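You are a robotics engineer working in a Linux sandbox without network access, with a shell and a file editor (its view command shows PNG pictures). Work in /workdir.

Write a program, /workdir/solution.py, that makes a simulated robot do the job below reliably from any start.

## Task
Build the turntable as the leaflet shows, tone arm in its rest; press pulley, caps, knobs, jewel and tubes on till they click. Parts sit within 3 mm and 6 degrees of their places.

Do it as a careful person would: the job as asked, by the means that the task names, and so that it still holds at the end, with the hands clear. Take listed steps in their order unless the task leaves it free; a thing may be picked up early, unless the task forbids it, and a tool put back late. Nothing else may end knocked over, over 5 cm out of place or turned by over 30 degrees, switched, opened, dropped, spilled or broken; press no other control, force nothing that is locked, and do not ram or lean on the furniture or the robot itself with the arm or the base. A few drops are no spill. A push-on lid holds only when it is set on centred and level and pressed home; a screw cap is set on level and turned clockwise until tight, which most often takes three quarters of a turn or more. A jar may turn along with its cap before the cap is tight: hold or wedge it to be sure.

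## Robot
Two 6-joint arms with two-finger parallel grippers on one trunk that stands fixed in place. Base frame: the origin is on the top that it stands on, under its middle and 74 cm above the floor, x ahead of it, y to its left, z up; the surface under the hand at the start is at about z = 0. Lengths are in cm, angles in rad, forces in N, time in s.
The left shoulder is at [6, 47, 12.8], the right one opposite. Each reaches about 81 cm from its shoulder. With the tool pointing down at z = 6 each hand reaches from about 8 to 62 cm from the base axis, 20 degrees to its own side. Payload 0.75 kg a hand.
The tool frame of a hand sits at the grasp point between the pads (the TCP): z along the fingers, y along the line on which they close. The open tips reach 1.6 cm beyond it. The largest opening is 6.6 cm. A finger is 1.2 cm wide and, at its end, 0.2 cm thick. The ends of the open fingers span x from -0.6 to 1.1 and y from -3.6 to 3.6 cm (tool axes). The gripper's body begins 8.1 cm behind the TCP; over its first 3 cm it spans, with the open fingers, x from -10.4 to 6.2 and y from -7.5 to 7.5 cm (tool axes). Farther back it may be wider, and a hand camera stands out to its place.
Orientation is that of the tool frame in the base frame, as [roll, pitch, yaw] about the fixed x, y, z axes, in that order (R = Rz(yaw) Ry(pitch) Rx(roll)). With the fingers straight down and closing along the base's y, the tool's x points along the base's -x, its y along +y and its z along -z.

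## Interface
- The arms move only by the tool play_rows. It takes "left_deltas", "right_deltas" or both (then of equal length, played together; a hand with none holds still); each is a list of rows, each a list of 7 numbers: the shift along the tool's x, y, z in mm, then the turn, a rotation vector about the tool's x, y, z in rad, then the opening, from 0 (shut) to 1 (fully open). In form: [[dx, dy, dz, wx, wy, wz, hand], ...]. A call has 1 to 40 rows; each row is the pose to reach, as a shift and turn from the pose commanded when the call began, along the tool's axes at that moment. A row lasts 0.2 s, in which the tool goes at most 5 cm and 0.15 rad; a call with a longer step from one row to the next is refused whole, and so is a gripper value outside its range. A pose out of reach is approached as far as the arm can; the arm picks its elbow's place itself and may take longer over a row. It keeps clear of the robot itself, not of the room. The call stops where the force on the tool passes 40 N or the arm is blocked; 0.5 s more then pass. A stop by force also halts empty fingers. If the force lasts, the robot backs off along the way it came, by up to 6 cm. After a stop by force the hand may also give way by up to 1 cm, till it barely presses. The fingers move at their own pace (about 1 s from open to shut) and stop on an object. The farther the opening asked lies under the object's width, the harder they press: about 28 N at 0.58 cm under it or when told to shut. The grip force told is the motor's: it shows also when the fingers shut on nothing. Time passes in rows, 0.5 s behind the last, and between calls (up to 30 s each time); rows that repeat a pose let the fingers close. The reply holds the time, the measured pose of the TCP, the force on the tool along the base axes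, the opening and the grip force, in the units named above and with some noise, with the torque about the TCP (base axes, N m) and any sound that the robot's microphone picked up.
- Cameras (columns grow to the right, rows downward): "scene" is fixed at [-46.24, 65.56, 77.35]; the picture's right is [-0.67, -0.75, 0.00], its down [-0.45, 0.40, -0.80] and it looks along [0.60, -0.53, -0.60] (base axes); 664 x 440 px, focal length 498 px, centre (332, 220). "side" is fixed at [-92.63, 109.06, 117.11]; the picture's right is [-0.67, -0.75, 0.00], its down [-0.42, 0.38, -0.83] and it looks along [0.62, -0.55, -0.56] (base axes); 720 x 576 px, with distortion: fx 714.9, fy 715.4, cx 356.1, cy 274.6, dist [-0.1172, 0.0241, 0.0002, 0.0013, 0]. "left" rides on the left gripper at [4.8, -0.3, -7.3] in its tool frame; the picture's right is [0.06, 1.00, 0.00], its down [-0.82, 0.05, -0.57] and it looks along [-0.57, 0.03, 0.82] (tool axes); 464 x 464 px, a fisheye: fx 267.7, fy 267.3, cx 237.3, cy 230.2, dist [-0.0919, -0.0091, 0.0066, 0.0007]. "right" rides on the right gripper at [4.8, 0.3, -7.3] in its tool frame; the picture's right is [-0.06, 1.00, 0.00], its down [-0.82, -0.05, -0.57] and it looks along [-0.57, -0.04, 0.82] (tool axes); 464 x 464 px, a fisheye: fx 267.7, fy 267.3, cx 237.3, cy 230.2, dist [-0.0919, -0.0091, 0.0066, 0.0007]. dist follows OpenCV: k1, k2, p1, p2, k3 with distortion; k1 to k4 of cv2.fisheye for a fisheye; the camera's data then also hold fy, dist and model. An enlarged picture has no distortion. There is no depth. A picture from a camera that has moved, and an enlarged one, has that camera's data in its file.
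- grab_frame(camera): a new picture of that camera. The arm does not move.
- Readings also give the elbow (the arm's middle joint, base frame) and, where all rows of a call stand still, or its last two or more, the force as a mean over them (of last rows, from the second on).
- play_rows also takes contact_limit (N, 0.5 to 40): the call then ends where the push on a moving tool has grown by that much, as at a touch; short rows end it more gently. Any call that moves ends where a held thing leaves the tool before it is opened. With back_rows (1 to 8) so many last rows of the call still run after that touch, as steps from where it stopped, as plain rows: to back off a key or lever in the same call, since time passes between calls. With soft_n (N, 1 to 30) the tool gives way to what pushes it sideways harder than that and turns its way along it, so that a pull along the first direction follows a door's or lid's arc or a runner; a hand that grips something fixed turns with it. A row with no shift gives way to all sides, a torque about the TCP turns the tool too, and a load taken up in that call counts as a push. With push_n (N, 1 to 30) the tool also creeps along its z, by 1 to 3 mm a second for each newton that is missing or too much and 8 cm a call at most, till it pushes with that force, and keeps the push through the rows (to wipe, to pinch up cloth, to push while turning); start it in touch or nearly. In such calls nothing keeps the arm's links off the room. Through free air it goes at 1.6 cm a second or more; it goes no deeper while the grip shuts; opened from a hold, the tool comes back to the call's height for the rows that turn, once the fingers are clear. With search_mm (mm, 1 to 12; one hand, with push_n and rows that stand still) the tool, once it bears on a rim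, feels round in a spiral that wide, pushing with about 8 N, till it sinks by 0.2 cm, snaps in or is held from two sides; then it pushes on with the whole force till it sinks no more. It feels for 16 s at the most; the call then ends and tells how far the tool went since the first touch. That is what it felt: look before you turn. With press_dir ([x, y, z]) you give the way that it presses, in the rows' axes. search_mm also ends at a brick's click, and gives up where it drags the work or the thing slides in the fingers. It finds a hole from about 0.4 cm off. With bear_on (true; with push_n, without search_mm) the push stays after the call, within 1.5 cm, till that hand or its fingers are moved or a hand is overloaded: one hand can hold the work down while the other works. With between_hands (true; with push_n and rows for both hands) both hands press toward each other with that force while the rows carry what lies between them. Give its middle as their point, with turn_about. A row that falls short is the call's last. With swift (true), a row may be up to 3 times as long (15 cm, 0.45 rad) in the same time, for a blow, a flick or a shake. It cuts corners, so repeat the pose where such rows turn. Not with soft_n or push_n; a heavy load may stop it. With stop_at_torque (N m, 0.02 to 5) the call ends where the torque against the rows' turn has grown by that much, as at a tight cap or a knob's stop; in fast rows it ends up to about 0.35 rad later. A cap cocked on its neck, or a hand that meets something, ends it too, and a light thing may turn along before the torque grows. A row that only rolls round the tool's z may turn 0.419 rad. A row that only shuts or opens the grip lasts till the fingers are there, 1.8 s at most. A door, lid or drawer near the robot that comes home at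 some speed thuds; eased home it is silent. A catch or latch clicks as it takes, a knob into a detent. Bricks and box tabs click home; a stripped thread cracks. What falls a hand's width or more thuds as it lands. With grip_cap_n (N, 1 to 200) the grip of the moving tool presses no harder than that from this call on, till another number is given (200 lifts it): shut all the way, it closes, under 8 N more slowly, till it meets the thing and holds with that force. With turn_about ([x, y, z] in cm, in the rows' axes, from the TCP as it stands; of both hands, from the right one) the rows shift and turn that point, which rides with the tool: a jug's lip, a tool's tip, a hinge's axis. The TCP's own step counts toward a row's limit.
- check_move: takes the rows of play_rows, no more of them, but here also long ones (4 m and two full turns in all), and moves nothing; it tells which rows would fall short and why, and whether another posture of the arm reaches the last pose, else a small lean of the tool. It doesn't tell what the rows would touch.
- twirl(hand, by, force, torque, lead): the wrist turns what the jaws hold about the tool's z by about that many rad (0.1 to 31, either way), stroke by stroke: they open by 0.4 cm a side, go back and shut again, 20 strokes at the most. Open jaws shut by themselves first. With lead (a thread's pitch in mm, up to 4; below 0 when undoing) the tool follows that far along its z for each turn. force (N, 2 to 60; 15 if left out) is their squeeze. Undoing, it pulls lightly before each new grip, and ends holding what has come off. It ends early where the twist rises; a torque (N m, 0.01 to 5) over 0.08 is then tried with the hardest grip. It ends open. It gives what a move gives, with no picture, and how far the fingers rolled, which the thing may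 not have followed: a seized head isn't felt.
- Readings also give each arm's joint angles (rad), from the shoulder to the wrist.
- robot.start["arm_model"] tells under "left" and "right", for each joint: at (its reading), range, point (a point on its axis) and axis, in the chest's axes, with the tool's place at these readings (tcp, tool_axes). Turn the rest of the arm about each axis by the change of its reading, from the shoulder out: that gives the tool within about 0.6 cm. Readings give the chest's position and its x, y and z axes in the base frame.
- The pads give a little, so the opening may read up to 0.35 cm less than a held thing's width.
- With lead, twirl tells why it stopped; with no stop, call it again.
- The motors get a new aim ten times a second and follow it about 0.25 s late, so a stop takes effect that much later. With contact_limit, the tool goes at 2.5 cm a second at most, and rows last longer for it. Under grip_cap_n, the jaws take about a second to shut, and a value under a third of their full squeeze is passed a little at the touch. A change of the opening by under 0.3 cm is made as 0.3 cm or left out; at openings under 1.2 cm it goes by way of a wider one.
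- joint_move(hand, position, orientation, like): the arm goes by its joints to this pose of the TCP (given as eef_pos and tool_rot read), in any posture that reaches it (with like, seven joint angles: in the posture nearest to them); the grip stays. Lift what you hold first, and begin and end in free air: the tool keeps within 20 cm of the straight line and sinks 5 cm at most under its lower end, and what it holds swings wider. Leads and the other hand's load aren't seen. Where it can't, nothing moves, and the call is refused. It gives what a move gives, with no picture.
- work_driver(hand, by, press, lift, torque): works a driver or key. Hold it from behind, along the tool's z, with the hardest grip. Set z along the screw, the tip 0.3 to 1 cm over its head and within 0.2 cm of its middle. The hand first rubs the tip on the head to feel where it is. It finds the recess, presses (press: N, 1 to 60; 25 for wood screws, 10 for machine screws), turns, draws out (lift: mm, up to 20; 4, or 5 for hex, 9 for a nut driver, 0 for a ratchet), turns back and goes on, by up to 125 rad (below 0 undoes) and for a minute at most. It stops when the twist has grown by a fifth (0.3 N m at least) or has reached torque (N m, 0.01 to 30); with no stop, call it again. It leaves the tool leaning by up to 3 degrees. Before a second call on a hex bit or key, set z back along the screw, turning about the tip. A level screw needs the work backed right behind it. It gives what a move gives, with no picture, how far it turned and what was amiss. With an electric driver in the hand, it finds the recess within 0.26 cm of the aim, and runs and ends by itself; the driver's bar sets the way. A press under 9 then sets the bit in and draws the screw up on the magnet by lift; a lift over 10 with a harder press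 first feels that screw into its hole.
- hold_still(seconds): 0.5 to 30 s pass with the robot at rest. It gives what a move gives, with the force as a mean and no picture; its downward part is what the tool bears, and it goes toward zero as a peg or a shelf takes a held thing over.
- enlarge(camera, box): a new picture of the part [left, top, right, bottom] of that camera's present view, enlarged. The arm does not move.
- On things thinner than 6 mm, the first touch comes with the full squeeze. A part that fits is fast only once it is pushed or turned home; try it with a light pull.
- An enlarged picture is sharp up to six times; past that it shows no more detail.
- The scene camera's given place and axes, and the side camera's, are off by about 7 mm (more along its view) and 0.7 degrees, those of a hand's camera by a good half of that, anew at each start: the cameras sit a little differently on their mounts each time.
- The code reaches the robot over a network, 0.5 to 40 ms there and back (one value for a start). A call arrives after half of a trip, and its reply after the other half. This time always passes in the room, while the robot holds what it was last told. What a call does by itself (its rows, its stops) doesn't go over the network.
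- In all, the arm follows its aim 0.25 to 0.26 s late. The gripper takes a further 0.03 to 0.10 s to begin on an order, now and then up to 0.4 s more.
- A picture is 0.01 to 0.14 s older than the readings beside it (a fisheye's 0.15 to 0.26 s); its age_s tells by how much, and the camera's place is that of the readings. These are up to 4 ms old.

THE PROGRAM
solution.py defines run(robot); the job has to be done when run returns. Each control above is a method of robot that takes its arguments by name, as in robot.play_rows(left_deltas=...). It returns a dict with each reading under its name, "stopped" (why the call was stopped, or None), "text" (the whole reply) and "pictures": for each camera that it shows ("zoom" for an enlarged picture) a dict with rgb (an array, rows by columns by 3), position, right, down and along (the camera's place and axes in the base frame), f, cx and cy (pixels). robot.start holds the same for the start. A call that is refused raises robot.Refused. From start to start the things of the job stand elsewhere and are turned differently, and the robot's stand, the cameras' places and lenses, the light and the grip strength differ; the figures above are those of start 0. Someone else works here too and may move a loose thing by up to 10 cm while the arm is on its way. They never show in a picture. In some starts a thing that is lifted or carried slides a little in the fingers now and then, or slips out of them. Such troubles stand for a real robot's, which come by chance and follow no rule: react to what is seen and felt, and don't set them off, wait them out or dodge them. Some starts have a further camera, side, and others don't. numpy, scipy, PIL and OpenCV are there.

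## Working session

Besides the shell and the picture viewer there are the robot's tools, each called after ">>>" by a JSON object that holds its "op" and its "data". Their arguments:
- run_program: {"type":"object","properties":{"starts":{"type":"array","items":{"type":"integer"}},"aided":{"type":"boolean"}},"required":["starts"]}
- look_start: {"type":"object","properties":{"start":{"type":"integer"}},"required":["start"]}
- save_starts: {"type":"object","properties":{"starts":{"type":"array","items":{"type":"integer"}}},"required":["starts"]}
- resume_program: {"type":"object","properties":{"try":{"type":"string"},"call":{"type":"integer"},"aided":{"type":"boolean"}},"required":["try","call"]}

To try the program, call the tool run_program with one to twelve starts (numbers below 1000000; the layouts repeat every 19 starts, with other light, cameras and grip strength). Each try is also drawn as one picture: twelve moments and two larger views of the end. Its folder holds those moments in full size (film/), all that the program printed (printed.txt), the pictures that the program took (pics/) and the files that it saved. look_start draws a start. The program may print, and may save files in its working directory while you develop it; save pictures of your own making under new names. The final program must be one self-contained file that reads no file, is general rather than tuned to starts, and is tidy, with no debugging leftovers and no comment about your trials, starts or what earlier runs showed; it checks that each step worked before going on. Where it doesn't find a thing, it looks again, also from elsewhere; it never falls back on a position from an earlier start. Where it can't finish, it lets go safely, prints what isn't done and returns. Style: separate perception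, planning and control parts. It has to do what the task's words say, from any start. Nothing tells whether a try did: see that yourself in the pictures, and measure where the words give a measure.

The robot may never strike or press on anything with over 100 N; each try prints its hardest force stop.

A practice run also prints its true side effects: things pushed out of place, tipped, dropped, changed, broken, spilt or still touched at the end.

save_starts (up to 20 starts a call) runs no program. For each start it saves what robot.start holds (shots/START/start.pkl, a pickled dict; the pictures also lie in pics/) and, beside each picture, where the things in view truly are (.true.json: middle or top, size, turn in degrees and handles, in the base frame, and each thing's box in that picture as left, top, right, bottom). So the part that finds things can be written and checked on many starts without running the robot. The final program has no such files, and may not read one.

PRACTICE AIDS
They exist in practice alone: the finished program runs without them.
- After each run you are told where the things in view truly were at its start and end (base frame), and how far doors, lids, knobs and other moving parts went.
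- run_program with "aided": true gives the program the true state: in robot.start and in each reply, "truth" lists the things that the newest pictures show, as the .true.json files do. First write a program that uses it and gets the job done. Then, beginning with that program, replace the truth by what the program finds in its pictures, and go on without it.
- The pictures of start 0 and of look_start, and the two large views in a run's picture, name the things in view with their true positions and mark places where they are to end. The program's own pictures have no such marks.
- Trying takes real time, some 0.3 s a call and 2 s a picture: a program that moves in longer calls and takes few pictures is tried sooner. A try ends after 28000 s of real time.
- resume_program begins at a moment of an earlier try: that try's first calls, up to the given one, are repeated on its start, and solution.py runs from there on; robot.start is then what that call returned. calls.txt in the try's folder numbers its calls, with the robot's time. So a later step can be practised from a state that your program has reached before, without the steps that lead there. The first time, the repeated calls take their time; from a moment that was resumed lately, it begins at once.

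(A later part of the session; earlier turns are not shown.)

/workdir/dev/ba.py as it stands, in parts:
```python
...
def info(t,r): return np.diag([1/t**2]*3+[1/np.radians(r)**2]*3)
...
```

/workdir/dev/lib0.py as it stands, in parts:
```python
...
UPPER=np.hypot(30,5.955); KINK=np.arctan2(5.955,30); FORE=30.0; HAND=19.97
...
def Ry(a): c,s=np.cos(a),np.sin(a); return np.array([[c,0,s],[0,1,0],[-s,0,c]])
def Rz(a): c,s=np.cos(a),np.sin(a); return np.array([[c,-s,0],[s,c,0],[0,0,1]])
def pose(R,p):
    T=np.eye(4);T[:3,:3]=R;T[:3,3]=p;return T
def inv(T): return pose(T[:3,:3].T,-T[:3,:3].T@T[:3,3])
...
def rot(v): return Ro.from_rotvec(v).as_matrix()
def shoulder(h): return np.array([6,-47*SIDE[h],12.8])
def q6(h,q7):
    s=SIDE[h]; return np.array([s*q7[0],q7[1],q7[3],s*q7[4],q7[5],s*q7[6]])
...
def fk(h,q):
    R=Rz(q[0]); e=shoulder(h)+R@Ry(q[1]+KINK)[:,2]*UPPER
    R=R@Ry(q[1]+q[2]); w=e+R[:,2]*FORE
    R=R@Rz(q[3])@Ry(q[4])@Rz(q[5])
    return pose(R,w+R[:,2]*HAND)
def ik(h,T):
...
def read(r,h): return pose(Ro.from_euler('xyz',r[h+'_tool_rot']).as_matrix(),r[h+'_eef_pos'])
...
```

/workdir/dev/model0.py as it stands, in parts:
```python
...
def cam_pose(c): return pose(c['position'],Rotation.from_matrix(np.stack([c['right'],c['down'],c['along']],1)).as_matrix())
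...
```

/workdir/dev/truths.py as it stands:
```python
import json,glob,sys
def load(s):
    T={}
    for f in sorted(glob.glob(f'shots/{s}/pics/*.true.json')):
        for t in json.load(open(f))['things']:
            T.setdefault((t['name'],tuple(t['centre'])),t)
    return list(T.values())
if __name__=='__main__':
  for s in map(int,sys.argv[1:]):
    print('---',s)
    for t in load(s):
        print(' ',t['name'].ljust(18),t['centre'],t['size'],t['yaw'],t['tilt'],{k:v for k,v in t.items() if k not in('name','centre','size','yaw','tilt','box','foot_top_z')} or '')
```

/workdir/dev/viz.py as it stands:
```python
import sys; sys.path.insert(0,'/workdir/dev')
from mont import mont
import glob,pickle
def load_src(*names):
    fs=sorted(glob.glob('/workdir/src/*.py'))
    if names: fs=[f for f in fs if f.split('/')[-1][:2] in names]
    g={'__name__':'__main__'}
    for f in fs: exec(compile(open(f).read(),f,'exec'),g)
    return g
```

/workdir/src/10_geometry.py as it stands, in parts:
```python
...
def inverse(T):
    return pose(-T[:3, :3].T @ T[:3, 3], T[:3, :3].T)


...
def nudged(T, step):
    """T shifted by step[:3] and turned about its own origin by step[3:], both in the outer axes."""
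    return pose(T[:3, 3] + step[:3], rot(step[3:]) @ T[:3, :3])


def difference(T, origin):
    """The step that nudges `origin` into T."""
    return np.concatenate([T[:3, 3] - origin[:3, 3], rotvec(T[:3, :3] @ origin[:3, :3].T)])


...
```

View /workdir/start0/pics/000_scene.png

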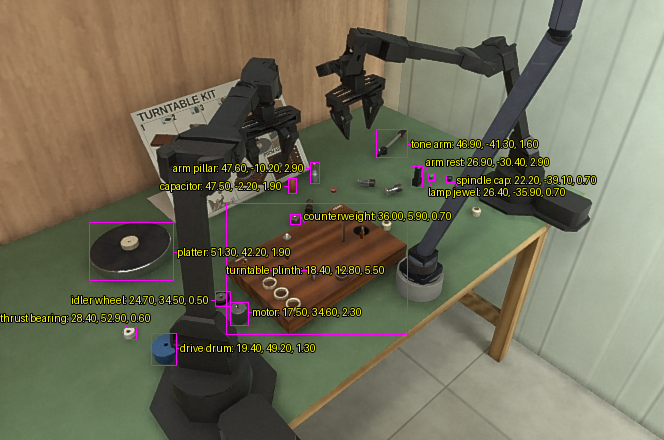

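```bash
cd /workdir && ls /tmp/*.pkl; cat exp/e3.py; python3 dev/truths.py 1; ls runs/007_start1 runs/008_start1; tail -30 runs/008_start1/printed.txt
```

```text
/tmp/cal2_1.pkl
/tmp/cal2_14.pkl
/tmp/cal_1.pkl
/tmp/cal_14.pkl
/tmp/plinth.pkl
def run(robot):
    L=Log(robot); rng=np.random.default_rng(int(robot.start['left_eef_pos'][0]*100))
    t=robot.start['truth'][0]; C=np.array([*t['centre'][:2],4.5]); Rp=Rz(np.radians(t['yaw']))
    park={'left':down([25,55,30]),'right':down([25,-55,30])}
    for h in SIDE: L.jm(h,park[h])
    for h in SIDE:
        c0=robot.start['pictures'][h]; TC=inv(read(robot.start,h))@pose(np.stack([c0['right'],c0['down'],c0['along']],1),c0['position'])
        n=0
        while n<40:
            p=np.array([rng.uniform(14,38),-SIDE[h]*rng.uniform(-8,36),rng.uniform(16,27)])
            T=pose(Rz(heading_to(h,p)+rng.uniform(-2.6,2.6))@Ry(np.pi-rng.uniform(-0.4,0.6)*(n%2)),p); q=ik(h,T)
            if q is None or q[1]>1.1 or q[2]<0.45 or abs(q[5])>2.9 or q[4]>2.1 or np.hypot(p[0],p[1])<20: continue
            K=T@TC; c=dict(c0,position=K[:3,3],right=K[:3,0],down=K[:3,1],along=K[:3,2])
            G=np.array([C+Rp@[x,y,0] for x in np.linspace(-17,17,7) for y in np.linspace(-11,11,5)]); u=project(c,G)
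            ok=(np.hypot(u[:,0]-237,u[:,1]-230)<225)&((u[:,1]<190)|((abs(u[:,0]-237)<80)&(u[:,1]<380)))
            if ok.mean()<0.6: continue
            if L.jm(h,T) is None: continue
            if n%3==0: L.go(h,pose(T[:3,:3],T[:3,3]+rng.normal(size=3)*0.8),rest=1)
            L.call('grab_frame',camera=h); n+=1
        p=np.array([30,-SIDE[h]*5,16.]); T=down(p,heading_to(h,p)); L.jm(h,T); L.call('grab_frame',camera=h)
        for ax in range(3):
            for d in [.2,.4,.6,.8,1.0,1.2,1.0,.8,.6,.4,.2,0]:
                U=T.copy(); U[:3,3]+=Rz(heading_to(h,p))[:,ax]*d; L.go(h,U); L.call('grab_frame',camera=h)
        L.jm(h,park[h])
    L.save()
--- 1
  turntable plinth   [31.6, -2.3, 5.5] [34.0, 22.0, 10.9] -92.0 0 
  motor              [23.4, 26.9, 2.3] [3.2, 3.2, 4.6] -127.0 0 
  idler wheel        [14.6, 2.2, 0.5] [3.5, 3.5, 0.9] 172.0 0 
  thrust bearing     [16.2, 26.1, 0.6] [2.2, 2.2, 1.2] -74.0 0 
  drive drum         [16.9, 35.8, 1.3] [5.4, 5.4, 2.5] 58.0 0 
  platter            [41.1, 33.9, 1.9] [18.0, 18.0, 3.8] -103.0 0 
  counterweight      [8.5, -15.9, 0.7] [2.5, 2.5, 1.3] 97.0 0 
  arm rest           [55.0, -29.9, 2.9] [1.9, 2.4, 5.8] -40.0 0 
  arm pillar         [35.4, -32.5, 2.9] [2.6, 2.6, 5.8] 100.0 0 
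  capacitor          [9.5, -20.4, 1.9] [2.0, 2.0, 3.8] 125.0 0 
  tone arm           [24.4, -40.0, 1.6] [2.2, 19.5, 3.1] -171.0 0 
  motor pulley       [8.4, -34.3, 0.7] [1.5, 1.5, 1.4] 110.0 0 
  idler cap          [34.4, -51.9, 0.6] [1.4, 1.4, 1.1] 56.0 0 
  spindle cap        [60.2, -29.3, 0.7] [1.9, 1.9, 1.4] -126.0 0 
  lamp jewel         [44.7, -24.7, 0.7] [1.6, 1.6, 1.4] 111.0 0 
  plain knob         [41.3, -29.6, 0.9] [2.3, 2.3, 1.8] 76.0 0 
runs/007_start1:
calls.txt
film
film.png
log.pkl
pics
printed.txt
solution.py

runs/008_start1:
calls.txt
film
film.png
log.pkl
pics
printed.txt
solution.py
grip 4; grip 7; grip 10; grip 13; fing 18 6.6; fing 21 4.6; fing 24 2.6; fing 27 1.3; fing 30 0.0; fing 36 6.56; fing 39 4.66; fing 42 2.66; fing 45 1.36; fing 48 0.0; arm 54; arm 59; arm 64; arm 69; arm 74; arm 79; rest 84; rest 89; pl 94; pl 99; pl 104; pl 109; pl 114; pl 119; pl 124; pl 129; pl 134; pl 139; pl 144; pl 150; pl 155; pl 160; pl 165; pl 170; pl 175; pl 180; pl 185; platter 190; platter 195; 
```

```bash
cd /workdir && mkdir -p data && cp /tmp/*.pkl data/ && cat > /tmp/f1.py <<'EOF'
exec(open('/workdir/dev/ba.py').read())
D=pickle.load(open('/workdir/data/cal2_1.pkl','rb'))
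print(len(D)); d=D[0]
for k,v in d.items():
    print(k,type(v), v if k in('h','fit','W','TC','sup') else '')
print(d['last'].keys()); print(d['c'].keys())
print(d['last']['text'])
print(pickle.load(open('/workdir/data/plinth.pkl','rb')))
EOF
python3 /tmp/f1.py; ls /tmp/*.py; cat runs/007_start1/calls.txt | head -20
```

```text
154
h <class 'str'> left
c <class 'dict'> 
fit <class 'numpy.ndarray'> [[ -0.946  -0.323   0.034  -3.111]
 [ -0.241   0.767   0.594 -11.233]
 [ -0.218   0.554  -0.804  18.344]
 [  0.      0.      0.      1.   ]]
info <class 'numpy.ndarray'> 
sup <class 'float'> 0.6542095648561915
count <class 'int'> 
last <class 'dict'> 
W <class 'numpy.ndarray'> [[-0.035  0.999  0.    31.6  ]
 [-0.999 -0.035  0.    -2.3  ]
 [ 0.     0.     1.     4.5  ]
 [ 0.     0.     0.     1.   ]]
sw <class 'float'> 
TC <class 'numpy.ndarray'> [[ 0.063 -0.817 -0.574  4.644]
 [ 0.998  0.052  0.036 -0.136]
 [ 0.001 -0.575  0.818 -7.418]
 [ 0.     0.     0.     1.   ]]
dict_keys(['stopped', 'text', 'time_s', 'left_eef_pos', 'left_tool_rot', 'left_contact_force', 'left_wrist_torque', 'left_opening', 'left_grip_force', 'left_joint angles', 'left_elbow', 'right_eef_pos', 'right_tool_rot', 'right_contact_force', 'right_wrist_torque', 'right_opening', 'right_grip_force', 'right_joint angles', 'right_elbow', "left joints allow a turn about the tool's z of", 'chest position', 'chest axes', 'truth', 'pictures', 'n', 'cmd'])
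dict_keys(['position', 'right', 'down', 'along', 'f', 'cx', 'cy', 'fy', 'dist', 'model', 'age_s', 'file'])
time_s: 6.1
left_eef_pos: [33.69, 1.09, 18.79]
left_tool_rot: [3.119, -0.007, -2.831]
left_contact_force: [2.9, -5.6, 1.9]
left_wrist_torque: [0.06, 0.02, 0.09]
left_opening: 6.6
left_grip_force: 0.0
left_joint angles: [1.026, 0.791, 0.0, 0.473, 0.003, 1.902, 1.337]
left_elbow: [19.19, 25.19, 29.69]
right_eef_pos: [25.17, -54.96, 29.67]
right_tool_rot: [3.138, -0.009, -3.14]
right_contact_force: [4.4, -0.6, 2.8]
right_wrist_torque: [0.01, -0.11, -0.09]
right_opening: 6.6
right_grip_force: 0.0
right_joint angles: [-0.394, -0.464, 0.0, 1.787, 0.0, 1.829, -0.396]
right_elbow: [-1.49, -43.9, 42.3]
left joints allow a turn about the tool's z of: [4.363, -1.571]
chest position: [-0.01, 0.0, 12.81]
chest axes: [[1.0, 0.0, 0.0], [0.0, 1.0, 0.0], [0.0, 0.0, 1.0]]
({'wx': np.float64(-12.809859962204584), 'wy': np.float64(0.5112708694242385), 'wr': np.float64(1.9684853179598325), 'wz': np.float64(0.017931469852191306), 'ix': np.float64(-11.130705149640606), 'iy': np.float64(2.464953147678044), 'ir': np.float64(0.49607396024358685), 'ih': np.float64(1.4085346612936473), 'ipr': np.float64(0.29793167875694365), 'it': np.float64(3.013008300292851), 'itr': np.float64(0.20063418170760153), 'sx': np.float64(-6.991310837341293), 'sy': np.float64(0.5217262895761264), 'sr': np.float64(0.36083933933445433), 'st': np.float64(6.3245335433475525), 'str': np.float64(0.24029502969722627), 'kx': np.float64(-14.90706607097793), 'ky': np.float64(-8.29121290080044), 'kr': np.float64(0.30031217395041004), 'ktr': np.float64(0.20088490116632718), 'kt': np.float64(1.2033238875408228), 'nr': np.float64(0.6054569781277269), 'nh': np.float64(0.21250908159000026), 'lx': np.float64(1.8140880326573137), 'ly':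 np.float64(-8.996859638587498), 'lr': np.float64(0.9035020216666202), 'lh': np.float64(0.2349257423745328), 'lpr': np.float64(0.3992132125828591), 'ltr': np.float64(0.28449064948435315), 'lt': np.float64(1.0387495668024194), 'cx': np.float64(1.2106601317697423), 'cy': np.float64(8.814326698587033), 'cr': np.float64(1.3248000963845692), 'ci': np.float64(1.0372796506772595), 'cc': np.float64(0.8898288504308305), 'ch': np.float64(1.008403930682331), 'px': np.float64(6.213866193873162), 'py': np.float64(5.522064908402435), 'pr': np.float64(0.4010825595676819), 'ptr': np.float64(0.28060346606509234), 'pt': np.float64(2.1997416929913016), 'gx': np.float64(6.215436240417917), 'gy': np.float64(-3.4857238199665264), 'gw': np.float64(0.3038965364272992), 'gl': np.float64(0.6027030971737369), 'gh': np.float64(1.4153149852891211), 'gw2': np.float64(0.17639573423310956), 'gl2': np.float64(0.4747569703591193), 'gt': np.float64(1.6240656202922774), 'tx': np.float64(13.817192157949888), 'v1': np.float64(-8.180944108323839), 'v2': np.float64(-3.7755292056303134), 'r0': np.float64(8.520637483300805), 'r1': np.float64(4.62195803815511), 'r2': np.float64(0.7226040179648267), 'rr': np.float64(1.4275456698357019), 'ri': np.float64(1.1396265599632085), 'rc': np.float64(0.5803657466929963), 'rh': np.float64(0.7032061741388346), 'bot': np.float64(-3.7262489321079655), 'L': 17.0, 'W': np.float64(10.982681301043542), 'cham': np.float64(0.22354745383854907)}, {93: array([[-0.724, -0.689,  0.032, 14.807],
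       [-0.332,  0.388,  0.86 , -3.419],
       [-0.605,  0.612, -0.51 , 18.469],
       [ 0.   ,  0.   ,  0.   ,  1.   ]]), 98: array([[ -0.805,   0.593,  -0.018,   7.643],
       [  0.442,   0.62 ,   0.648, -16.18 ],
       [  0.395,   0.514,  -0.761,   4.838],
       [  0.   ,   0.   ,   0.   ,   1.   ]]), 103: array([[-0.532, -0.846,  0.035,  2.731],
       [-0.411,  0.294,  0.863,  1.63 ],
       [-0.741,  0.444, -0.504, 27.528],
       [ 0.   ,  0.   ,  0.   ,  1.   ]]), 108: array([[-0.926,  0.376, -0.016, 15.189],
       [ 0.277,  0.711,  0.646, -5.849],
       [ 0.255,  0.594, -0.763, 14.03 ],
       [ 0.   ,  0.   ,  0.   ,  1.   ]]), 113: array([[-0.634, -0.773,  0.03 ,  8.109],
       [-0.379,  0.343,  0.859, -5.624],
       [-0.674,  0.533, -0.511, 15.525],
       [ 0.   ,  0.   ,  0.   ,  1.   ]]), 118: array([[ -0.869,   0.494,  -0.019,   2.926],
       [  0.369,   0.674,   0.641, -12.158],
       [  0.329,   0.55 ,  -0.768,   9.251],
       [  0.   ,   0.   ,   0.   ,   1.   ]]), 123: array([[-0.502, -0.865,  0.026,  0.379],
       [-0.428,  0.274,  0.861, -2.335],
       [-0.752,  0.421, -0.507, 20.7  ],
       [ 0.   ,  0.   ,  0.   ,  1.   ]]), 128: array([[-0.938,  0.347, -0.012,  7.464],
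       [ 0.258,  0.719,  0.645, -5.417],
       [ 0.233,  0.602, -0.764, 14.93 ],
       [ 0.   ,  0.   ,  0.   ,  1.   ]]), 133: array([[-0.623, -0.782,  0.025,  7.491],
       [-0.384,  0.334,  0.861, -7.868],
       [-0.681,  0.527, -0.508, 10.044],
       [ 0.   ,  0.   ,  0.   ,  1.   ]]), 138: array([[-0.364, -0.931,  0.039, -7.378],
       [-0.461,  0.217,  0.861, -2.707],
       [-0.809,  0.295, -0.508, 18.512],
       [ 0.   ,  0.   ,  0.   ,  1.   ]]), 143: array([[-0.979,  0.203, -0.01 ,  4.072],
       [ 0.148,  0.748,  0.647,  0.217],
       [ 0.139,  0.632, -0.763, 19.246],
       [ 0.   ,  0.   ,  0.   ,  1.   ]]), 149: array([[-0.587,  0.809,  0.043, -8.267],
       [ 0.425,  0.262,  0.867, -0.991],
       [ 0.69 ,  0.527, -0.497, 23.845],
       [ 0.   ,  0.   ,  0.   ,  1.   ]]), 154: array([[ -0.898,  -0.44 ,   0.017, -11.545],
       [ -0.314,   0.667,   0.676, -11.331],
       [ -0.309,   0.601,  -0.737,  10.66 ],
       [  0.   ,   0.   ,   0.   ,   1.   ]]), 159: array([[-0.598,  0.801,  0.044, -8.832],
       [ 0.424,  0.268,  0.865, -4.118],
       [ 0.681,  0.536, -0.5  , 22.458],
       [ 0.   ,  0.   ,  0.   ,  1.   ]]), 164: array([[ -0.892,  -0.452,   0.028,  -9.396],
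       [ -0.317,   0.667,   0.674, -13.171],
       [ -0.323,   0.592,  -0.738,  10.981],
       [  0.   ,   0.   ,   0.   ,   1.   ]]), 169: array([[-0.536,  0.843,  0.046, -4.935],
       [ 0.451,  0.24 ,  0.86 , -7.115],
       [ 0.714,  0.481, -0.508, 22.167],
       [ 0.   ,  0.   ,  0.   ,  1.   ]]), 174: array([[ -0.923,  -0.384,   0.031,  -6.68 ],
       [ -0.263,   0.687,   0.677, -12.249],
       [ -0.282,   0.617,  -0.735,  15.819],
       [  0.   ,   0.   ,   0.   ,   1.   ]]), 179: array([[-0.463,  0.885,  0.046,  0.116],
       [ 0.46 ,  0.196,  0.866,  1.366],
       [ 0.758,  0.422, -0.498, 30.301],
       [ 0.   ,  0.   ,  0.   ,  1.   ]]), 184: array([[ -0.952,  -0.306,   0.023, -16.908],
       [ -0.21 ,   0.704,   0.678,  -4.678],
       [ -0.224,   0.641,  -0.734,  17.265],
       [  0.   ,   0.   ,   0.   ,   1.   ]]), 1000: array([[ -0.946,  -0.324,   0.034,  -3.11 ],
       [ -0.241,   0.767,   0.594, -11.233],
       [ -0.218,   0.554,  -0.803,  18.343],
       [  0.   ,   0.   ,   0.   ,   1.   ]]), 1004: array([[ 0.446,  0.895, -0.014,  9.14 ],
       [ 0.756, -0.369,  0.541, -2.066],
       [ 0.479, -0.251, -0.841, 20.307],
       [ 0.   ,  0.   ,  0.   ,  1.   ]]), 1008: array([[-0.982, -0.184,  0.05 , -4.617],
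       [-0.124,  0.817,  0.563, -5.943],
       [-0.144,  0.547, -0.825, 25.902],
       [ 0.   ,  0.   ,  0.   ,  1.   ]]), 1012: array([[ 0.442,  0.897, -0.011,  1.206],
       [ 0.756, -0.366,  0.542,  2.529],
       [ 0.483, -0.248, -0.84 , 24.376],
       [ 0.   ,  0.   ,  0.   ,  1.   ]]), 1016: array([[-0.988,  0.152,  0.043, -8.954],
       [ 0.148,  0.8  ,  0.582, -5.683],
       [ 0.054,  0.581, -0.812, 26.168],
       [ 0.   ,  0.   ,  0.   ,  1.   ]]), 1020: array([[  0.99 ,   0.137,  -0.045,   9.73 ],
       [  0.139,  -0.819,   0.556, -17.265],
       [  0.039,  -0.557,  -0.83 ,  22.129],
       [  0.   ,   0.   ,   0.   ,   1.   ]]), 1024: array([[ 0.644,  0.765, -0.014, 12.498],
       [ 0.649, -0.536,  0.54 , -6.723],
       [ 0.405, -0.357, -0.842, 28.993],
       [ 0.   ,  0.   ,  0.   ,  1.   ]]), 1028: array([[ -0.995,   0.088,   0.039, -15.363],
       [  0.095,   0.819,   0.565, -12.269],
       [  0.018,   0.566,  -0.824,  23.359],
       [  0.   ,   0.   ,   0.   ,   1.   ]]), 1032: array([[  0.703,   0.711,  -0.026,  10.908],
       [  0.619,  -0.593,   0.516, -11.574],
       [  0.351,  -0.378,  -0.856,  23.849],
       [  0.   ,   0.   ,   0.   ,   1.   ]]), 1036: array([[-0.081,  0.997,  0.011, -2.631],
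       [ 0.84 ,  0.062,  0.539,  3.144],
       [ 0.537,  0.052, -0.842, 33.169],
       [ 0.   ,  0.   ,  0.   ,  1.   ]]), 1077: array([[ 0.133, -0.991,  0.033,  3.992],
       [-0.832, -0.093,  0.547,  2.374],
       [-0.539, -0.1  , -0.836, 26.423],
       [ 0.   ,  0.   ,  0.   ,  1.   ]]), 1081: array([[ -0.226,   0.974,  -0.031,   1.963],
       [  0.783,   0.2  ,   0.588, -16.151],
       [  0.579,   0.109,  -0.808,  20.341],
       [  0.   ,   0.   ,   0.   ,   1.   ]]), 1085: array([[-0.142, -0.99 ,  0.018,  0.848],
       [-0.824,  0.129,  0.552, -7.653],
       [-0.548,  0.064, -0.834, 20.568],
       [ 0.   ,  0.   ,  0.   ,  1.   ]]), 1089: array([[ -0.966,   0.258,  -0.021,  12.54 ],
       [  0.202,   0.803,   0.561, -12.934],
       [  0.161,   0.537,  -0.828,  18.284],
       [  0.   ,   0.   ,   0.   ,   1.   ]]), 1093: array([[-0.577, -0.817,  0.008,  9.419],
       [-0.682,  0.487,  0.545, -9.444],
       [-0.449,  0.309, -0.838, 27.229],
       [ 0.   ,  0.   ,  0.   ,  1.   ]]), 1097: array([[ 0.301, -0.953,  0.025, -5.4  ],
       [-0.774, -0.229,  0.591, 12.864],
       [-0.558, -0.197, -0.807, 40.848],
       [ 0.   ,  0.   ,  0.   ,  1.   ]]), 1101: array([[-0.535, -0.845,  0.001, -9.946],
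       [-0.706,  0.448,  0.548, -5.15 ],
       [-0.463,  0.293, -0.836, 24.809],
       [ 0.   ,  0.   ,  0.   ,  1.   ]]), 1105: array([[ -0.921,   0.389,  -0.03 ,   2.455],
       [  0.306,   0.767,   0.563, -10.338],
       [  0.242,   0.51 ,  -0.826,  27.512],
       [  0.   ,   0.   ,   0.   ,   1.   ]]), 1109: array([[ 0.024, -1.   ,  0.01 , -2.328],
       [-0.801, -0.013,  0.598,  2.7  ],
       [-0.598, -0.022, -0.801, 33.23 ],
       [ 0.   ,  0.   ,  0.   ,  1.   ]]), 1113: array([[-0.306, -0.952,  0.013,  9.851],
       [-0.794,  0.263,  0.548, 12.33 ],
       [-0.525,  0.158, -0.837, 35.339],
       [ 0.   ,  0.   ,  0.   ,  1.   ]]), -3: array([[  0.808,   0.59 ,  -0.009,   0.293],
       [  0.428,  -0.597,  -0.679,  -9.857],
       [ -0.405,   0.544,  -0.734, 115.625],
       [  0.   ,   0.   ,   0.   ,   1.   ]]), -1: array([[  0.998,  -0.059,  -0.003,  -2.453],
       [ -0.059,  -0.99 ,  -0.125, -10.148],
       [  0.004,   0.125,  -0.992, 117.676],
       [  0.   ,   0.   ,   0.   ,   1.   ]])})
/tmp/f.py
/tmp/f1.py
/tmp/g.py
/tmp/p.py
/tmp/st.py
/tmp/t1.py
/tmp/t2.py
/tmp/t3.py
/tmp/tri.py
1 1.2 s joint_move
2 2.9 s joint_move
3 5.2 s joint_move
4 6.1 s play_rows
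5 6.1 s grab_frame
6 8.2 s joint_move
7 8.2 s grab_frame
8 10.2 s joint_move
9 10.2 s grab_frame
10 12.0 s joint_move
11 12.9 s play_rows
12 12.9 s grab_frame
13 14.3 s joint_move
14 14.3 s grab_frame
15 15.5 s joint_move
16 15.5 s grab_frame
17 16.8 s joint_move
18 17.7 s play_rows
19 17.7 s grab_frame
20 19.6 s joint_move
```

```bash
cd /workdir && cat > dev/armfit.py <<'EOF'
exec(open('/workdir/dev/ba.py').read())
from lib0 import Rx,Ry,Rz,UPPER,KINK,FORE,HAND,shoulder,q6,fk,ik,read
def getq(h,r):
    q=ik(h,read(r,h)); q0=q6(h,r[h+'_joint angles'])
    return q0
def frames(h,q):
    R1=Rz(q[0]); s=shoulder(h); e=s+R1@Ry(q[1]+KINK)[:,2]*UPPER
    R3=R1@Ry(q[1]+q[2]); w=e+R3[:,2]*FORE; R4=R3@Rz(q[3]); R5=R4@Ry(q[4]); R6=R5@Rz(q[5])
    ax=[UP,R1[:,1],R1[:,1],R3[:,2],R4[:,1],R5[:,2]]; pts=[s,s,e,w,w,w]
    return ax,pts,pose(w+R6[:,2]*HAND,R6)
def gravity(h,q,m=(0.8,0.9,1.0)):
    ax,pts,T=frames(h,q); s,e,w=pts[0],pts[2],pts[3]
    coms=[(s+e)/2+0.15*(e-s),(e+w)/2,w+T[:3,2]*8-T[:3,0]*0.5]; first=[1,2,5]
    return np.array([sum(m[k]*np.cross(coms[k]-pts[j],-UP)@ax[j] for k in range(3) if first[k]>=j) for j in range(6)])*0.0981
def load(s):
    D=pickle.load(open('/workdir/data/cal2_%d.pkl'%s,'rb'))
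    for d in D:
        h=d['h']; d['q']=getq(h,d['last']); d['qc']=ik(h,d['last']['cmd'][h]); d['tau']=gravity(h,d['q'])
        d['R']=read(d['last'],h); d['K']=cam_pose(d['c'])
        d['fix']=inverse(fk(h,d['q']))@d['R']
        C=np.linalg.inv(d['info']+info(5,10))*9+np.diag([0.01**2]*3+[np.radians(.03)**2]*3); d['L']=np.linalg.cholesky(np.linalg.inv(C)).T
    return D
def solve(D,groups,verbose=True):
    sizes=dict(off=6,flex=6,back=6,gain=6,base=6,tc=6,len=3,ecc=12,wrist=6)
    sig=dict(off=np.radians([3]*6),flex=np.radians([.5,.5,.5,2,2,2]),back=np.radians([.5]*6),gain=np.array([.02]*6),base=np.r_[[.5]*3,[.02]*3],tc=np.r_[[.1]*3,[.005]*3],len=np.array([.3]*3),ecc=np.radians([1]*12),wrist=np.r_[[.3]*3,[.02]*3])
    def unpack(x):
        W=nudged(D[0]['W'],np.array([x[0],x[1],x[2],0,0,x[3]])); i=4; P={}
        for h in('left','right'):
            P[h]={g:np.zeros(n) for g,n in sizes.items()}
            for g in groups: P[h][g]=x[i:i+sizes[g]]*sig[g]; i+=sizes[g]
        return W,P
    def pred(d,p):
        q=d['q']+p['off']+p['flex']*d['tau']+p['back']*d.get('sgn',0)+p['gain']*(d['q']-[0,.3,1.2,0,1.6,0])+p['ecc'][:6]*np.sin(d['q'])+p['ecc'][6:]*np.cos(d['q'])
        T=fk(d['h'],q)@d['fix']; S=pose(shoulder(d['h']))
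        T=S@pose(p['base'][:3],rot(p['base'][3:]))@inverse(S)@T
        return T@nudged(d['TC'],p['tc'])
    def res(x,raw=False):
        W,P=unpack(x); out=[]
        for d in D:
            K=pred(d,P[d['h']]); 
            if raw:
                Km=W@inverse(d['fit']); Ti=inverse(nudged(d['TC'],P[d['h']]['tc'])); out.append(difference(Km@Ti,K@Ti))
            else: out.append(d['L']@difference(d['fit'],inverse(K)@W))
        return np.array(out) if raw else np.concatenate(out+[x[4:],x[:4]/[.05,.05,.2,.01]])
    n=4+2*sum(sizes[g] for g in groups)
    r=least_squares(res,np.zeros(n),loss='soft_l1',f_scale=3,max_nfev=15)
    W,P=unpack(r.x); E=res(r.x,True)
    if verbose:
        print(groups,'cost %.0f'%r.cost,'W',r.x[:4],'rms mm',10*E[:,:3].std(0),'deg',np.degrees(E[:,3:].std(0)))
        for h in P:
            for g in groups: print('   ',h,g,np.r_[P[h][g][:3],np.degrees(P[h][g][3:])] if g in('base','tc') else P[h][g] if g in('gain','len') else np.degrees(P[h][g]))
    return W,P,E
EOF
cat > /tmp/f1.py <<'EOF'
exec(open('/workdir/dev/armfit.py').read())
for s in (1,14):
    D=load(s); D=[d for i,d in enumerate(D) if i%77<40]
    print(s,np.abs([difference(d['fix'],np.eye(4)) for d in D]).max(0), np.std([d['tau'] for d in D],0),np.mean([d['tau'] for d in D],0))
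    for d in D: d['sgn']=np.sign(d['qc']-d['q']-np.radians([0,-1.2,-.65,0,0,0]))
    for g in (['off'],['off','tc'],['off','tc','flex'],['off','tc','flex','back']): solve(D,g)
EOF
time python3 /tmp/f1.py
```

```text
1 [0.068 0.062 0.077 0.003 0.003 0.003] [0.    2.265 0.141 0.158 0.117 0.001] [ 0.     6.849  4.245 -0.013  0.034  0.   ]
['off'] cost 1286 W [ 0.011  0.212  0.278 -0.007] rms mm [1.929 2.406 1.731] deg [0.519 0.531 0.699]
    left off [-0.557  0.047 -0.429  2.098  0.548  4.969]
    right off [ 0.159  0.    -0.603 -0.412  0.844 -0.228]
['off', 'tc'] cost 1124 W [-0.032  0.2    0.565 -0.004] rms mm [2.138 2.552 1.667] deg [0.531 0.539 0.687]
    left off [-0.618  0.506 -0.745  2.132  0.719  4.814]
    left tc [ 0.18   0.02  -0.559  0.095 -0.171  0.036]
    right off [ 0.13   0.099 -0.951 -0.322  1.141 -0.328]
    right tc [-0.004  0.016 -0.371  0.036  0.307 -0.05 ]
['off', 'tc', 'flex'] cost 1040 W [-0.051  0.098  0.079 -0.006] rms mm [2.181 2.42  1.708] deg [0.469 0.501 0.689]
    left off [-0.675  1.017 -5.088  2.088  1.164  4.824]
    left tc [ 0.178  0.008 -0.004  0.086 -0.258  0.043]
    left flex [-0.    -0.019  0.857  1.524  0.281  0.452]
    right off [-0.048  0.133 -1.405 -0.132  1.371 -0.405]
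    right tc [ 0.023  0.028  0.186  0.064  0.131 -0.052]
    right flex [-0.    -0.015  0.096  1.831  0.516  0.03 ]
['off', 'tc', 'flex', 'back'] cost 838 W [-0.008  0.04   0.082 -0.006] rms mm [2.024 2.22  1.576] deg [0.424 0.444 0.503]
    left off [-0.785  0.916 -4.152  2.186  0.871  4.826]
    left tc [ 0.064  0.05  -0.025  0.155 -0.216 -0.006]
    left flex [ 0.    -0.024  0.698  1.568  0.885  0.04 ]
    left back [-0.139 -0.043 -0.151 -0.105 -0.078 -0.543]
    right off [-0.145  0.109 -2.112 -0.106  1.368 -0.517]
    right tc [ 0.011  0.011  0.193  0.049  0.096 -0.045]
    right flex [-0.    -0.015  0.276  1.869  0.63  -0.118]
    right back [-0.014 -0.064 -0.079 -0.079 -0.005 -0.231]
14 [0.073 0.05  0.1   0.002 0.003 0.003] [0.    2.613 0.164 0.16  0.144 0.001] [ 0.     6.597  4.279  0.032  0.064 -0.   ]
['off'] cost 713 W [ 0.215  0.029 -0.135  0.004] rms mm [0.969 1.467 0.963] deg [0.32  0.332 0.538]
    left off [-1.146  0.417 -0.106  2.947 -0.476 -3.324]
    right off [ 1.057  0.205  0.159 -2.519 -1.391 -1.115]
['off', 'tc'] cost 630 W [0.182 0.003 0.025 0.004] rms mm [0.936 1.376 0.776] deg [0.259 0.288 0.532]
    left off [-1.128  0.63  -0.58   2.889 -0.146 -3.247]
    left tc [-0.038  0.01  -0.237  0.127  0.324 -0.033]
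    right off [ 1.074  0.303 -0.043 -2.531 -1.2   -1.027]
    right tc [ 0.007  0.052 -0.183  0.04   0.06  -0.04 ]
['off', 'tc', 'flex'] cost 607 W [ 0.247 -0.036 -0.16   0.003] rms mm [0.967 1.334 0.798] deg [0.243 0.301 0.529]
    left off [-1.116  0.779 -1.511  2.922 -0.016 -3.196]
    left tc [-0.036  0.014  0.003  0.147  0.275 -0.038]
    left flex [ 0.    -0.003  0.149  0.389  0.764  0.138]
    right off [ 0.984  0.607 -0.234 -2.517 -1.128 -1.058]
    right tc [ 0.043  0.055 -0.061  0.068 -0.049 -0.043]
    right flex [-0.    -0.019  0.018  0.43  -0.035  0.433]
['off', 'tc', 'flex', 'back'] cost 488 W [ 0.23  -0.036 -0.047  0.003] rms mm [0.923 1.295 0.793] deg [0.236 0.282 0.398]
    left off [-1.137  0.46  -2.257  2.916  0.071 -3.252]
    left tc [-0.091  0.041  0.026  0.202  0.367 -0.061]
    left flex [ 0.     0.013  0.318  0.079  0.865 -0.053]
    left back [-0.016  0.06   0.016 -0.085  0.045 -0.267]
    right off [ 1.039  0.353 -0.201 -2.57  -1.097 -0.924]
    right tc [ 0.019  0.032 -0.017 -0.013 -0.037 -0.018]
    right flex [-0.    -0.017  0.032  0.317  0.148  0.041]
    right back [-0.023 -0.08  -0.081 -0.057 -0.035 -0.416]
real	0m30.153s
user	0m37.680s
sys	0m0.057s
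```

```bash
cd /workdir && cat > /tmp/f1.py <<'EOF'
exec(open('/workdir/dev/armfit.py').read())
for s in (1,):
    D=load(s)
    for d in D: d['sgn']=np.sign(d['qc']-d['q']-np.radians([0,-1.2,-.65,0,0,0]))
    W,P,E=solve([d for i,d in enumerate(D) if i%77<40],['off','flex','back'])
    for h in ('left',):
        prev=None
        for i,d in enumerate([d for d in D if d['h']==h]):
            T=W@inverse(d['fit'])@inverse(d['TC']); q=ik(h,T); qr=ik(h,d['R'])
            print(i,'sup%.2f'%d['sup'],'q',np.degrees(qr).round(0),'true-read',np.degrees(q-qr).round(2),'cmd-read',np.degrees(d['qc']-qr).round(2))
EOF
time python3 /tmp/f1.py
```

```text
['off', 'flex', 'back'] cost 857 W [-0.005  0.057  0.195 -0.006] rms mm [1.819 2.216 1.592] deg [0.431 0.385 0.505]
    left off [-0.738  0.574 -4.177  2.14   0.944  4.87 ]
    left flex [-0.    -0.006  0.699  1.503  1.095  0.012]
    left back [-0.127 -0.049 -0.157 -0.1   -0.071 -0.529]
    right off [-0.15   0.271 -1.665 -0.092  1.326 -0.556]
    right flex [-0.    -0.02   0.173  1.674  0.596 -0.116]
    right back [-0.017 -0.07  -0.081 -0.113 -0.02  -0.233]
0 sup0.65 q [-59.  45.  27.  -0. 109. -77.] true-read [-0.75  1.57 -3.21  2.04  1.85  4.84] cmd-read [-0.07 -0.3  -1.84  0.1   0.79  0.36]
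1 sup0.56 q [-45.  10.  84.   3.  93.  34.] true-read [-0.88  0.77 -1.58  2.16  1.1   4.02] cmd-read [ 0.18 -1.63  0.13  0.23 -0.24  0.52]
2 sup0.65 q [-58.  41.  36.   0. 104. 131.] true-read [-0.57  1.26 -2.66  2.18  1.95  3.75] cmd-read [-0.19 -0.21 -1.59 -0.16  0.39  0.26]
3 sup0.57 q [-48.  28.  45.  -6. 102.  47.] true-read [-0.66  0.18 -0.52  2.04  0.42  4.85] cmd-read [ 0.22 -0.34 -1.14 -0.13  0.25  0.33]
4 sup0.62 q [-64.  20.  78.   0.  84.  53.] true-read [-0.05  0.69 -2.02  1.48  1.31  5.03] cmd-read [-0.09 -1.82  0.1  -0.   -0.27  0.64]
5 sup0.60 q [-69.  11.  84.  -4.  71.  17.] true-read [-0.5   0.62 -0.72  2.34  0.98  6.47] cmd-read [-0.22 -1.77  0.2  -0.2  -0.57 -0.51]
6 sup0.55 q [-58.  22.  61.  -0.  98.  38.] true-read [-0.56  0.61 -1.24  1.94  0.94  5.02] cmd-read [ 0.09 -0.61 -0.24  0.13 -0.63  0.01]
7 sup0.56 q [-52.  32.  44. -14. 114. -59.] true-read [-0.86  0.63 -1.37  2.32  0.76  5.79] cmd-read [ 0.24 -0.43 -1.15 -0.04  0.23 -0.34]
8 sup0.58 q [-68.  37.  37.  -0. 108. -78.] true-read [ 0.95  0.75 -1.71  0.26  2.32  6.27] cmd-read [ 0.35 -0.2  -1.59  0.24  0.18 -0.4 ]
9 sup0.47 q [-34. -31. 124.  -3.  85.  37.] true-read [-1.42  0.58 -0.74  2.27  0.65  3.99] cmd-read [ 0.66 -0.47 -1.2  -0.25  0.12  0.6 ]
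10 sup0.62 q [-64.  25.  62.  -0.  94. -92.] true-read [-0.63  0.02 -0.51  2.04  0.76  5.75] cmd-read [-0.19 -0.38 -1.28  0.16  0.2  -0.35]
11 sup0.48 q [-22.  -1. 101. -19.  78.  81.] true-read [-1.03  0.44 -0.73  2.41  0.54  4.04] cmd-read [ 0.23 -1.14 -0.25 -0.16  0.11  0.35]
12 sup0.57 q [-53.  28.  62.  -0.  91.  64.] true-read [-0.58  0.39 -0.79  1.94  0.65  4.99] cmd-read [-0.26 -0.35 -1.2   0.16  0.32 -0.32]
13 sup0.60 q [-57.   5.  93.  -2.  56.   5.] true-read [-0.88  0.82 -1.57  2.68  1.73  5.57] cmd-read [-0.27 -1.72  0.22 -0.05 -0.64 -0.63]
14 sup0.57 q [-57.  12.  71.  -0.  98. -18.] true-read [-0.97 -0.15  0.31  2.31 -1.23  5.37] cmd-read [-0.21 -0.43 -1.06  0.11  0.13 -0.02]
15 sup0.46 q [-63. -12. 111.  -0.  82.   7.] true-read [-0.77  0.21 -0.45  2.01  0.46  4.79] cmd-read [ 0.14 -0.21 -1.   -0.09 -0.2   0.23]
16 sup0.56 q [-62.  22.  62.  -0.  98. -54.] true-read [-0.92 -0.64  0.75  2.15  0.01  5.95] cmd-read [ 0.08 -0.5  -0.96  0.17 -0.06 -0.76]
17 sup0.49 q [-64.   7.  76.  -1. 114.  -4.] true-read [-0.54  1.25 -2.1   1.9   0.55  3.36] cmd-read [-0.21 -1.49  0.08 -0.16  0.2   0.41]
18 sup0.53 q [-56.  -4.  92.   0.  93.  19.] true-read [-0.82  0.59 -1.08  2.23  0.77  4.74] cmd-read [-0.26 -1.19 -0.1  -0.05 -0.02 -0.28]
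19 sup0.53 q [-57.  10.  74.   2. 111.   8.] true-read [-0.57 -0.58  0.37  1.91 -0.64  5.74] cmd-read [-0.33 -0.03 -1.49  0.25  0.56 -0.46]
20 sup0.56 q [-66.  20.  57.   0. 104. 108.] true-read [-0.44  0.88 -1.64  2.    1.45  4.05] cmd-read [-0.23 -0.29 -1.24 -0.01  0.18  0.44]
21 sup0.51 q [-71.   0.  95.  15.  82. -74.] true-read [-0.9   0.35 -0.7   2.1   0.61  4.78] cmd-read [-0.36 -0.58 -1.12  0.31  0.18 -0.38]
22 sup0.54 q [-70.  43.  28.   0. 111. -66.] true-read [-0.9  -0.35  0.37  2.56 -0.13  4.63] cmd-read [ 0.26 -1.18  0.22 -0.08 -0.74  0.37]
23 sup0.44 q [-55. -48. 129.  -1.  90.   8.] true-read [-1.83  1.19 -1.46  2.37  0.59  3.33] cmd-read [ 0.58 -0.34 -0.   -0.19 -0.08  0.59]
24 sup0.59 q [-61.  13.  68.  -0. 100.  70.] true-read [-0.77  0.47 -0.9   2.1   0.64  4.91] cmd-read [ 0.23 -0.59 -0.75  0.02 -0.03  0.35]
25 sup0.55 q [-47.  13.  70. -12. 104. -66.] true-read [-0.91  0.44 -1.05  2.25  0.76  5.43] cmd-read [ 0.25 -1.59 -0.09 -0.2   0.09 -0.41]
26 sup0.56 q [-53.   3.  94.  -0.  85.  53.] true-read [-0.63  0.27 -0.58  1.78  0.46  3.79] cmd-read [-0.29 -1.57  0.33  0.1  -0.43  0.46]
27 sup0.60 q [-55.  35.  49.  -6.  99. -75.] true-read [-0.84  0.51 -1.18  2.13  0.88  4.63] cmd-read [ 0.28 -0.5  -1.02 -0.07 -0.12 -0.09]
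28 sup0.54 q [-50.  20.  61.  -0. 101. -42.] true-read [-1.12  2.27 -3.    1.42  1.16  2.29] cmd-read [ 0.08 -1.63 -0.23  0.22  0.29  0.16]
29 sup0.59 q [ -48.    2.   87.  -12.   79. -134.] true-read [-0.87  0.46 -0.96  2.27  0.76  5.74] cmd-read [ 0.32 -1.4  -0.06 -0.38 -0.15 -0.52]
30 sup0.50 q [-53. -21. 114.  -0.  89.  36.] true-read [-0.    0.85 -0.92  1.5   0.59  5.65] cmd-read [-0.36 -0.56 -1.27  0.09  0.06 -0.29]
31 sup0.61 q [-65.  23.  66.   9.  93.  92.] true-read [-0.57 -0.42 -0.13  1.98  0.96  3.9 ] cmd-read [-0.18 -0.3  -1.3   0.23  0.08  0.44]
32 sup0.61 q [-69.  23.  56.   0. 104.  65.] true-read [-0.47  0.88 -0.52  3.08 -0.22  7.21] cmd-read [-0.16 -1.77 -1.1  -0.18  0.16 -0.34]
33 sup0.46 q [-20. -18. 127. -31.  53.  65.] true-read [-1.36 -0.72  0.2   3.01 -0.15  3.53] cmd-read [-0.15 -0.96 -0.1  -0.11  0.15 -0.39]
34 sup0.56 q [-52.  19.  76.  -0.  86.  39.] true-read [-0.   -0.64  0.75  1.01 -0.37  5.29] cmd-read [-0.14 -0.28 -1.25  0.21  0.18 -0.38]
35 sup0.56 q [-45.  22.  71. -24.  76.  67.] true-read [-1.01 -0.13  0.07  3.63  0.75  3.47] cmd-read [ 0.14 -0.45 -1.02 -0.6  -0.34  0.22]
36 sup0.56 q [-51.  15.  70.  -0.  97.  35.] true-read [-0.62  0.27 -0.63  2.02  0.57  5.  ] cmd-read [-0.06 -0.51 -0.78  0.06 -0.09 -0.05]
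37 sup0.49 q [-71. -18. 105.  16.  85. -63.] true-read [-0.23  1.05 -1.81  1.4   1.24  6.47] cmd-read [-0.41 -0.86  0.    0.44 -0.12 -0.59]
38 sup0.61 q [-64.  27.  47.   0. 107. -98.] true-read [-0.93 -0.1  -0.28  2.34  0.63  5.6 ] cmd-read [ 0.29 -0.34 -1.23 -0.35  0.22 -0.16]
39 sup0.50 q [-23.  -9.  95.   3.  96.  83.] true-read [-1.13  0.33 -0.67  2.24  0.58  4.5 ] cmd-read [ 0.41 -0.76 -0.06  0.11 -0.32  0.59]
40 sup0.59 q [-60.  26.  68.  -0.  88.   0.] true-read [-0.01 -0.63  0.06  2.2   0.76  6.64] cmd-read [-0.16 -0.51 -0.93  0.08 -0.28 -0.5 ]
41 sup0.60 q [-60.  27.  67.  -0.  88.   0.] true-read [-0.71  0.2  -0.52  2.01  0.54  4.8 ] cmd-read [-0.18 -0.38 -1.11  0.08 -0.12 -0.41]
42 sup0.61 q [-60.  27.  66.  -0.  88.   0.] true-read [-0.73  0.15 -0.43  2.06  0.48  4.78] cmd-read [-0.17 -0.5  -0.86  0.08 -0.24 -0.4 ]
43 sup0.60 q [-60.  28.  65.  -0.  89.   0.] true-read [-0.71  0.22 -0.63  2.06  0.58  4.77] cmd-read [-0.16 -0.39 -0.96  0.08 -0.25 -0.39]
44 sup0.61 q [-60.  28.  64.  -0.  89.   0.] true-read [-0.72  0.19 -0.63  2.06  0.66  4.77] cmd-read [-0.16 -0.52 -0.86  0.08 -0.22 -0.33]
45 sup0.61 q [-60.  29.  63.  -0.  89.   0.] true-read [-0.74  0.11 -0.47  2.08  0.53  4.74] cmd-read [-0.17 -0.7  -0.56  0.08 -0.34 -0.33]
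46 sup0.62 q [-60.  29.  63.  -0.  90.   0.] true-read [-0.73  0.29 -0.75  2.06  0.65  4.74] cmd-read [-0.16 -0.6  -0.67  0.08 -0.34 -0.33]
47 sup0.62 q [-60.  29.  63.  -0.  90.   0.] true-read [-0.73  0.43 -1.01  2.06  0.82  4.81] cmd-read [-0.17 -1.02  0.04  0.08 -0.52 -0.28]
48 sup0.60 q [-60.  29.  63.  -0.  89.   0.] true-read [-0.72  0.38 -1.26  2.07  0.99  4.72] cmd-read [-0.15 -1.54  0.25  0.08 -0.32 -0.32]
49 sup0.61 q [-60.  29.  64.  -0.  89.   0.] true-read [-0.74  0.34 -1.12  2.04  0.81  4.72] cmd-read [-0.19 -2.03  0.15  0.08 -0.35 -0.36]
50 sup0.61 q [-60.  29.  65.  -0.  88.   0.] true-read [-0.75  0.49 -1.08  2.07  0.79  4.73] cmd-read [-0.18 -1.97  0.01  0.08 -0.33 -0.35]
51 sup0.61 q [-60.  28.  66.  -0.  88.   0.] true-read [-0.74  0.49 -0.97  2.09  0.72  4.72] cmd-read [-0.16 -2.02  0.15  0.08 -0.37 -0.33]
52 sup0.61 q [-60.  28.  66.  -0.  88.   0.] true-read [-0.75  0.4  -0.95  2.05  0.73  4.71] cmd-read [-0.19 -2.25  0.39  0.08 -0.37 -0.36]
53 sup0.62 q [-60.  28.  67.  -0.  88.   0.] true-read [-0.71  0.37 -0.88  2.05  0.7   4.78] cmd-read [ 0.08 -2.   -0.    0.08 -0.23 -0.09]
54 sup0.60 q [-60.  28.  67.  -0.  88.   0.] true-read [-0.75  0.3  -0.79  2.06  0.67  4.72] cmd-read [ 0.29 -1.99 -0.1   0.08 -0.15  0.12]
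55 sup0.60 q [-60.  28.  67.  -0.  88.   0.] true-read [-0.89  0.27 -0.67  2.07  0.62  4.71] cmd-read [ 0.2  -2.   -0.02  0.07 -0.16  0.26]
56 sup0.61 q [-60.  28.  67.  -0.  88.   1.] true-read [-0.84  0.32 -0.76  2.05  0.68  4.68] cmd-read [ 0.23 -1.9  -0.14  0.06 -0.08  0.17]
57 sup0.61 q [-59.  28.  67.  -0.  88.   1.] true-read [-0.82  0.34 -0.82  1.99  0.72  4.68] cmd-read [ 0.23 -1.88 -0.19  0.05 -0.06  0.17]
58 sup0.60 q [-59.  28.  67.  -0.  88.   1.] true-read [-0.86  0.35 -0.81  2.06  0.67  4.78] cmd-read [ 0.1  -1.89 -0.13  0.16 -0.16  0.15]
59 sup0.61 q [-59.  28.  67.  -0.  88.   1.] true-read [-0.76  0.36 -0.83  2.12  0.71  4.76] cmd-read [-0.15 -1.88 -0.15  0.16 -0.16 -0.09]
60 sup0.61 q [-59.  28.  67.  -0.  88.   1.] true-read [-0.67  0.38 -0.92  2.11  0.74  4.74] cmd-read [-0.3  -1.88 -0.2   0.15 -0.34 -0.36]
61 sup0.60 q [-59.  28.  67.  -0.  88.   1.] true-read [-0.67  0.34 -0.83  2.1   0.73  4.77] cmd-read [-0.37 -1.92 -0.11  0.16 -0.38 -0.42]
62 sup0.59 q [-59.  28.  67.  -0.  88.   1.] true-read [-0.68  0.3  -0.75  2.03  0.88  4.8 ] cmd-read [-0.32 -1.89 -0.17  0.06 -0.12 -0.38]
63 sup0.61 q [-60.  28.  67.  -0.  88.   1.] true-read [-0.61  0.3  -0.81  2.01  0.72  4.86] cmd-read [-0.3  -1.9  -0.12  0.07  0.02 -0.36]
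64 sup0.61 q [-60.  28.  67.  -0.  88.   0.] true-read [-0.66  0.28 -0.71  2.06  0.6   4.8 ] cmd-read [-0.29 -1.91 -0.07  0.08 -0.03 -0.35]
65 sup0.60 q [-60.  28.  67.  -0.  88.   0.] true-read [-0.71  0.27 -0.69  2.05  0.55  4.74] cmd-read [-0.25 -1.92 -0.43  0.08  0.24 -0.31]
66 sup0.61 q [-60.  28.  67.  -0.  88.   0.] true-read [-0.68  0.32 -0.73  2.02  0.52  4.77] cmd-read [-0.21 -1.83 -0.82  0.08  0.36 -0.27]
67 sup0.60 q [-60.  27.  67.  -0.  88.   0.] true-read [-0.75  0.27 -0.71  2.08  0.56  4.69] cmd-read [-0.23 -1.73 -1.18  0.08  0.5  -0.28]
68 sup0.60 q [-60.  27.  67.  -0.  89.   0.] true-read [-0.74  0.36 -0.77  2.06  0.66  4.69] cmd-read [-0.23 -1.66 -1.49  0.08  0.46 -0.28]
69 sup0.61 q [-60.  27.  66.  -0.  89.   0.] true-read [-0.72  0.46 -0.92  2.05  0.62  4.74] cmd-read [-0.21 -1.6  -1.59  0.08  0.38 -0.27]
70 sup0.62 q [-60.  27.  66.  -0.  90.   0.] true-read [-0.7   0.3  -0.48  2.03  0.45  4.77] cmd-read [-0.21 -1.67 -1.15  0.08  0.3  -0.26]
71 sup0.61 q [-60.  27.  66.  -0.  89.   0.] true-read [-0.73  0.32 -0.79  2.06  0.82  4.73] cmd-read [-0.22 -1.66 -0.76  0.08  0.13 -0.28]
72 sup0.61 q [-60.  27.  66.  -0.  89.   0.] true-read [-0.7   0.32 -0.82  2.03  0.76  4.75] cmd-read [-0.22 -1.63 -0.46  0.08  0.08 -0.27]
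73 sup0.61 q [-60.  27.  65.  -0.  89.   0.] true-read [-0.73  0.26 -0.72  2.05  0.68  4.72] cmd-read [-0.23 -1.73  0.1   0.08 -0.2  -0.28]
74 sup0.60 q [-60.  27.  66.  -0.  88.   0.] true-read [-0.71  0.34 -0.99  2.03  0.85  4.73] cmd-read [-0.22 -1.66 -0.04  0.08 -0.14 -0.28]
75 sup0.60 q [-60.  27.  66.  -0.  88.   0.] true-read [-0.76  0.27 -0.87  2.07  0.75  4.7 ] cmd-read [-0.24 -1.66  0.02  0.08 -0.2  -0.3 ]
76 sup0.60 q [-60.  27.  67.  -0.  88.   0.] true-read [-0.7   0.23 -0.77  2.02  0.71  4.76] cmd-read [-0.22 -1.71  0.02  0.08 -0.15 -0.27]
real	0m4.066s
user	0m5.059s
sys	0m0.080s
```

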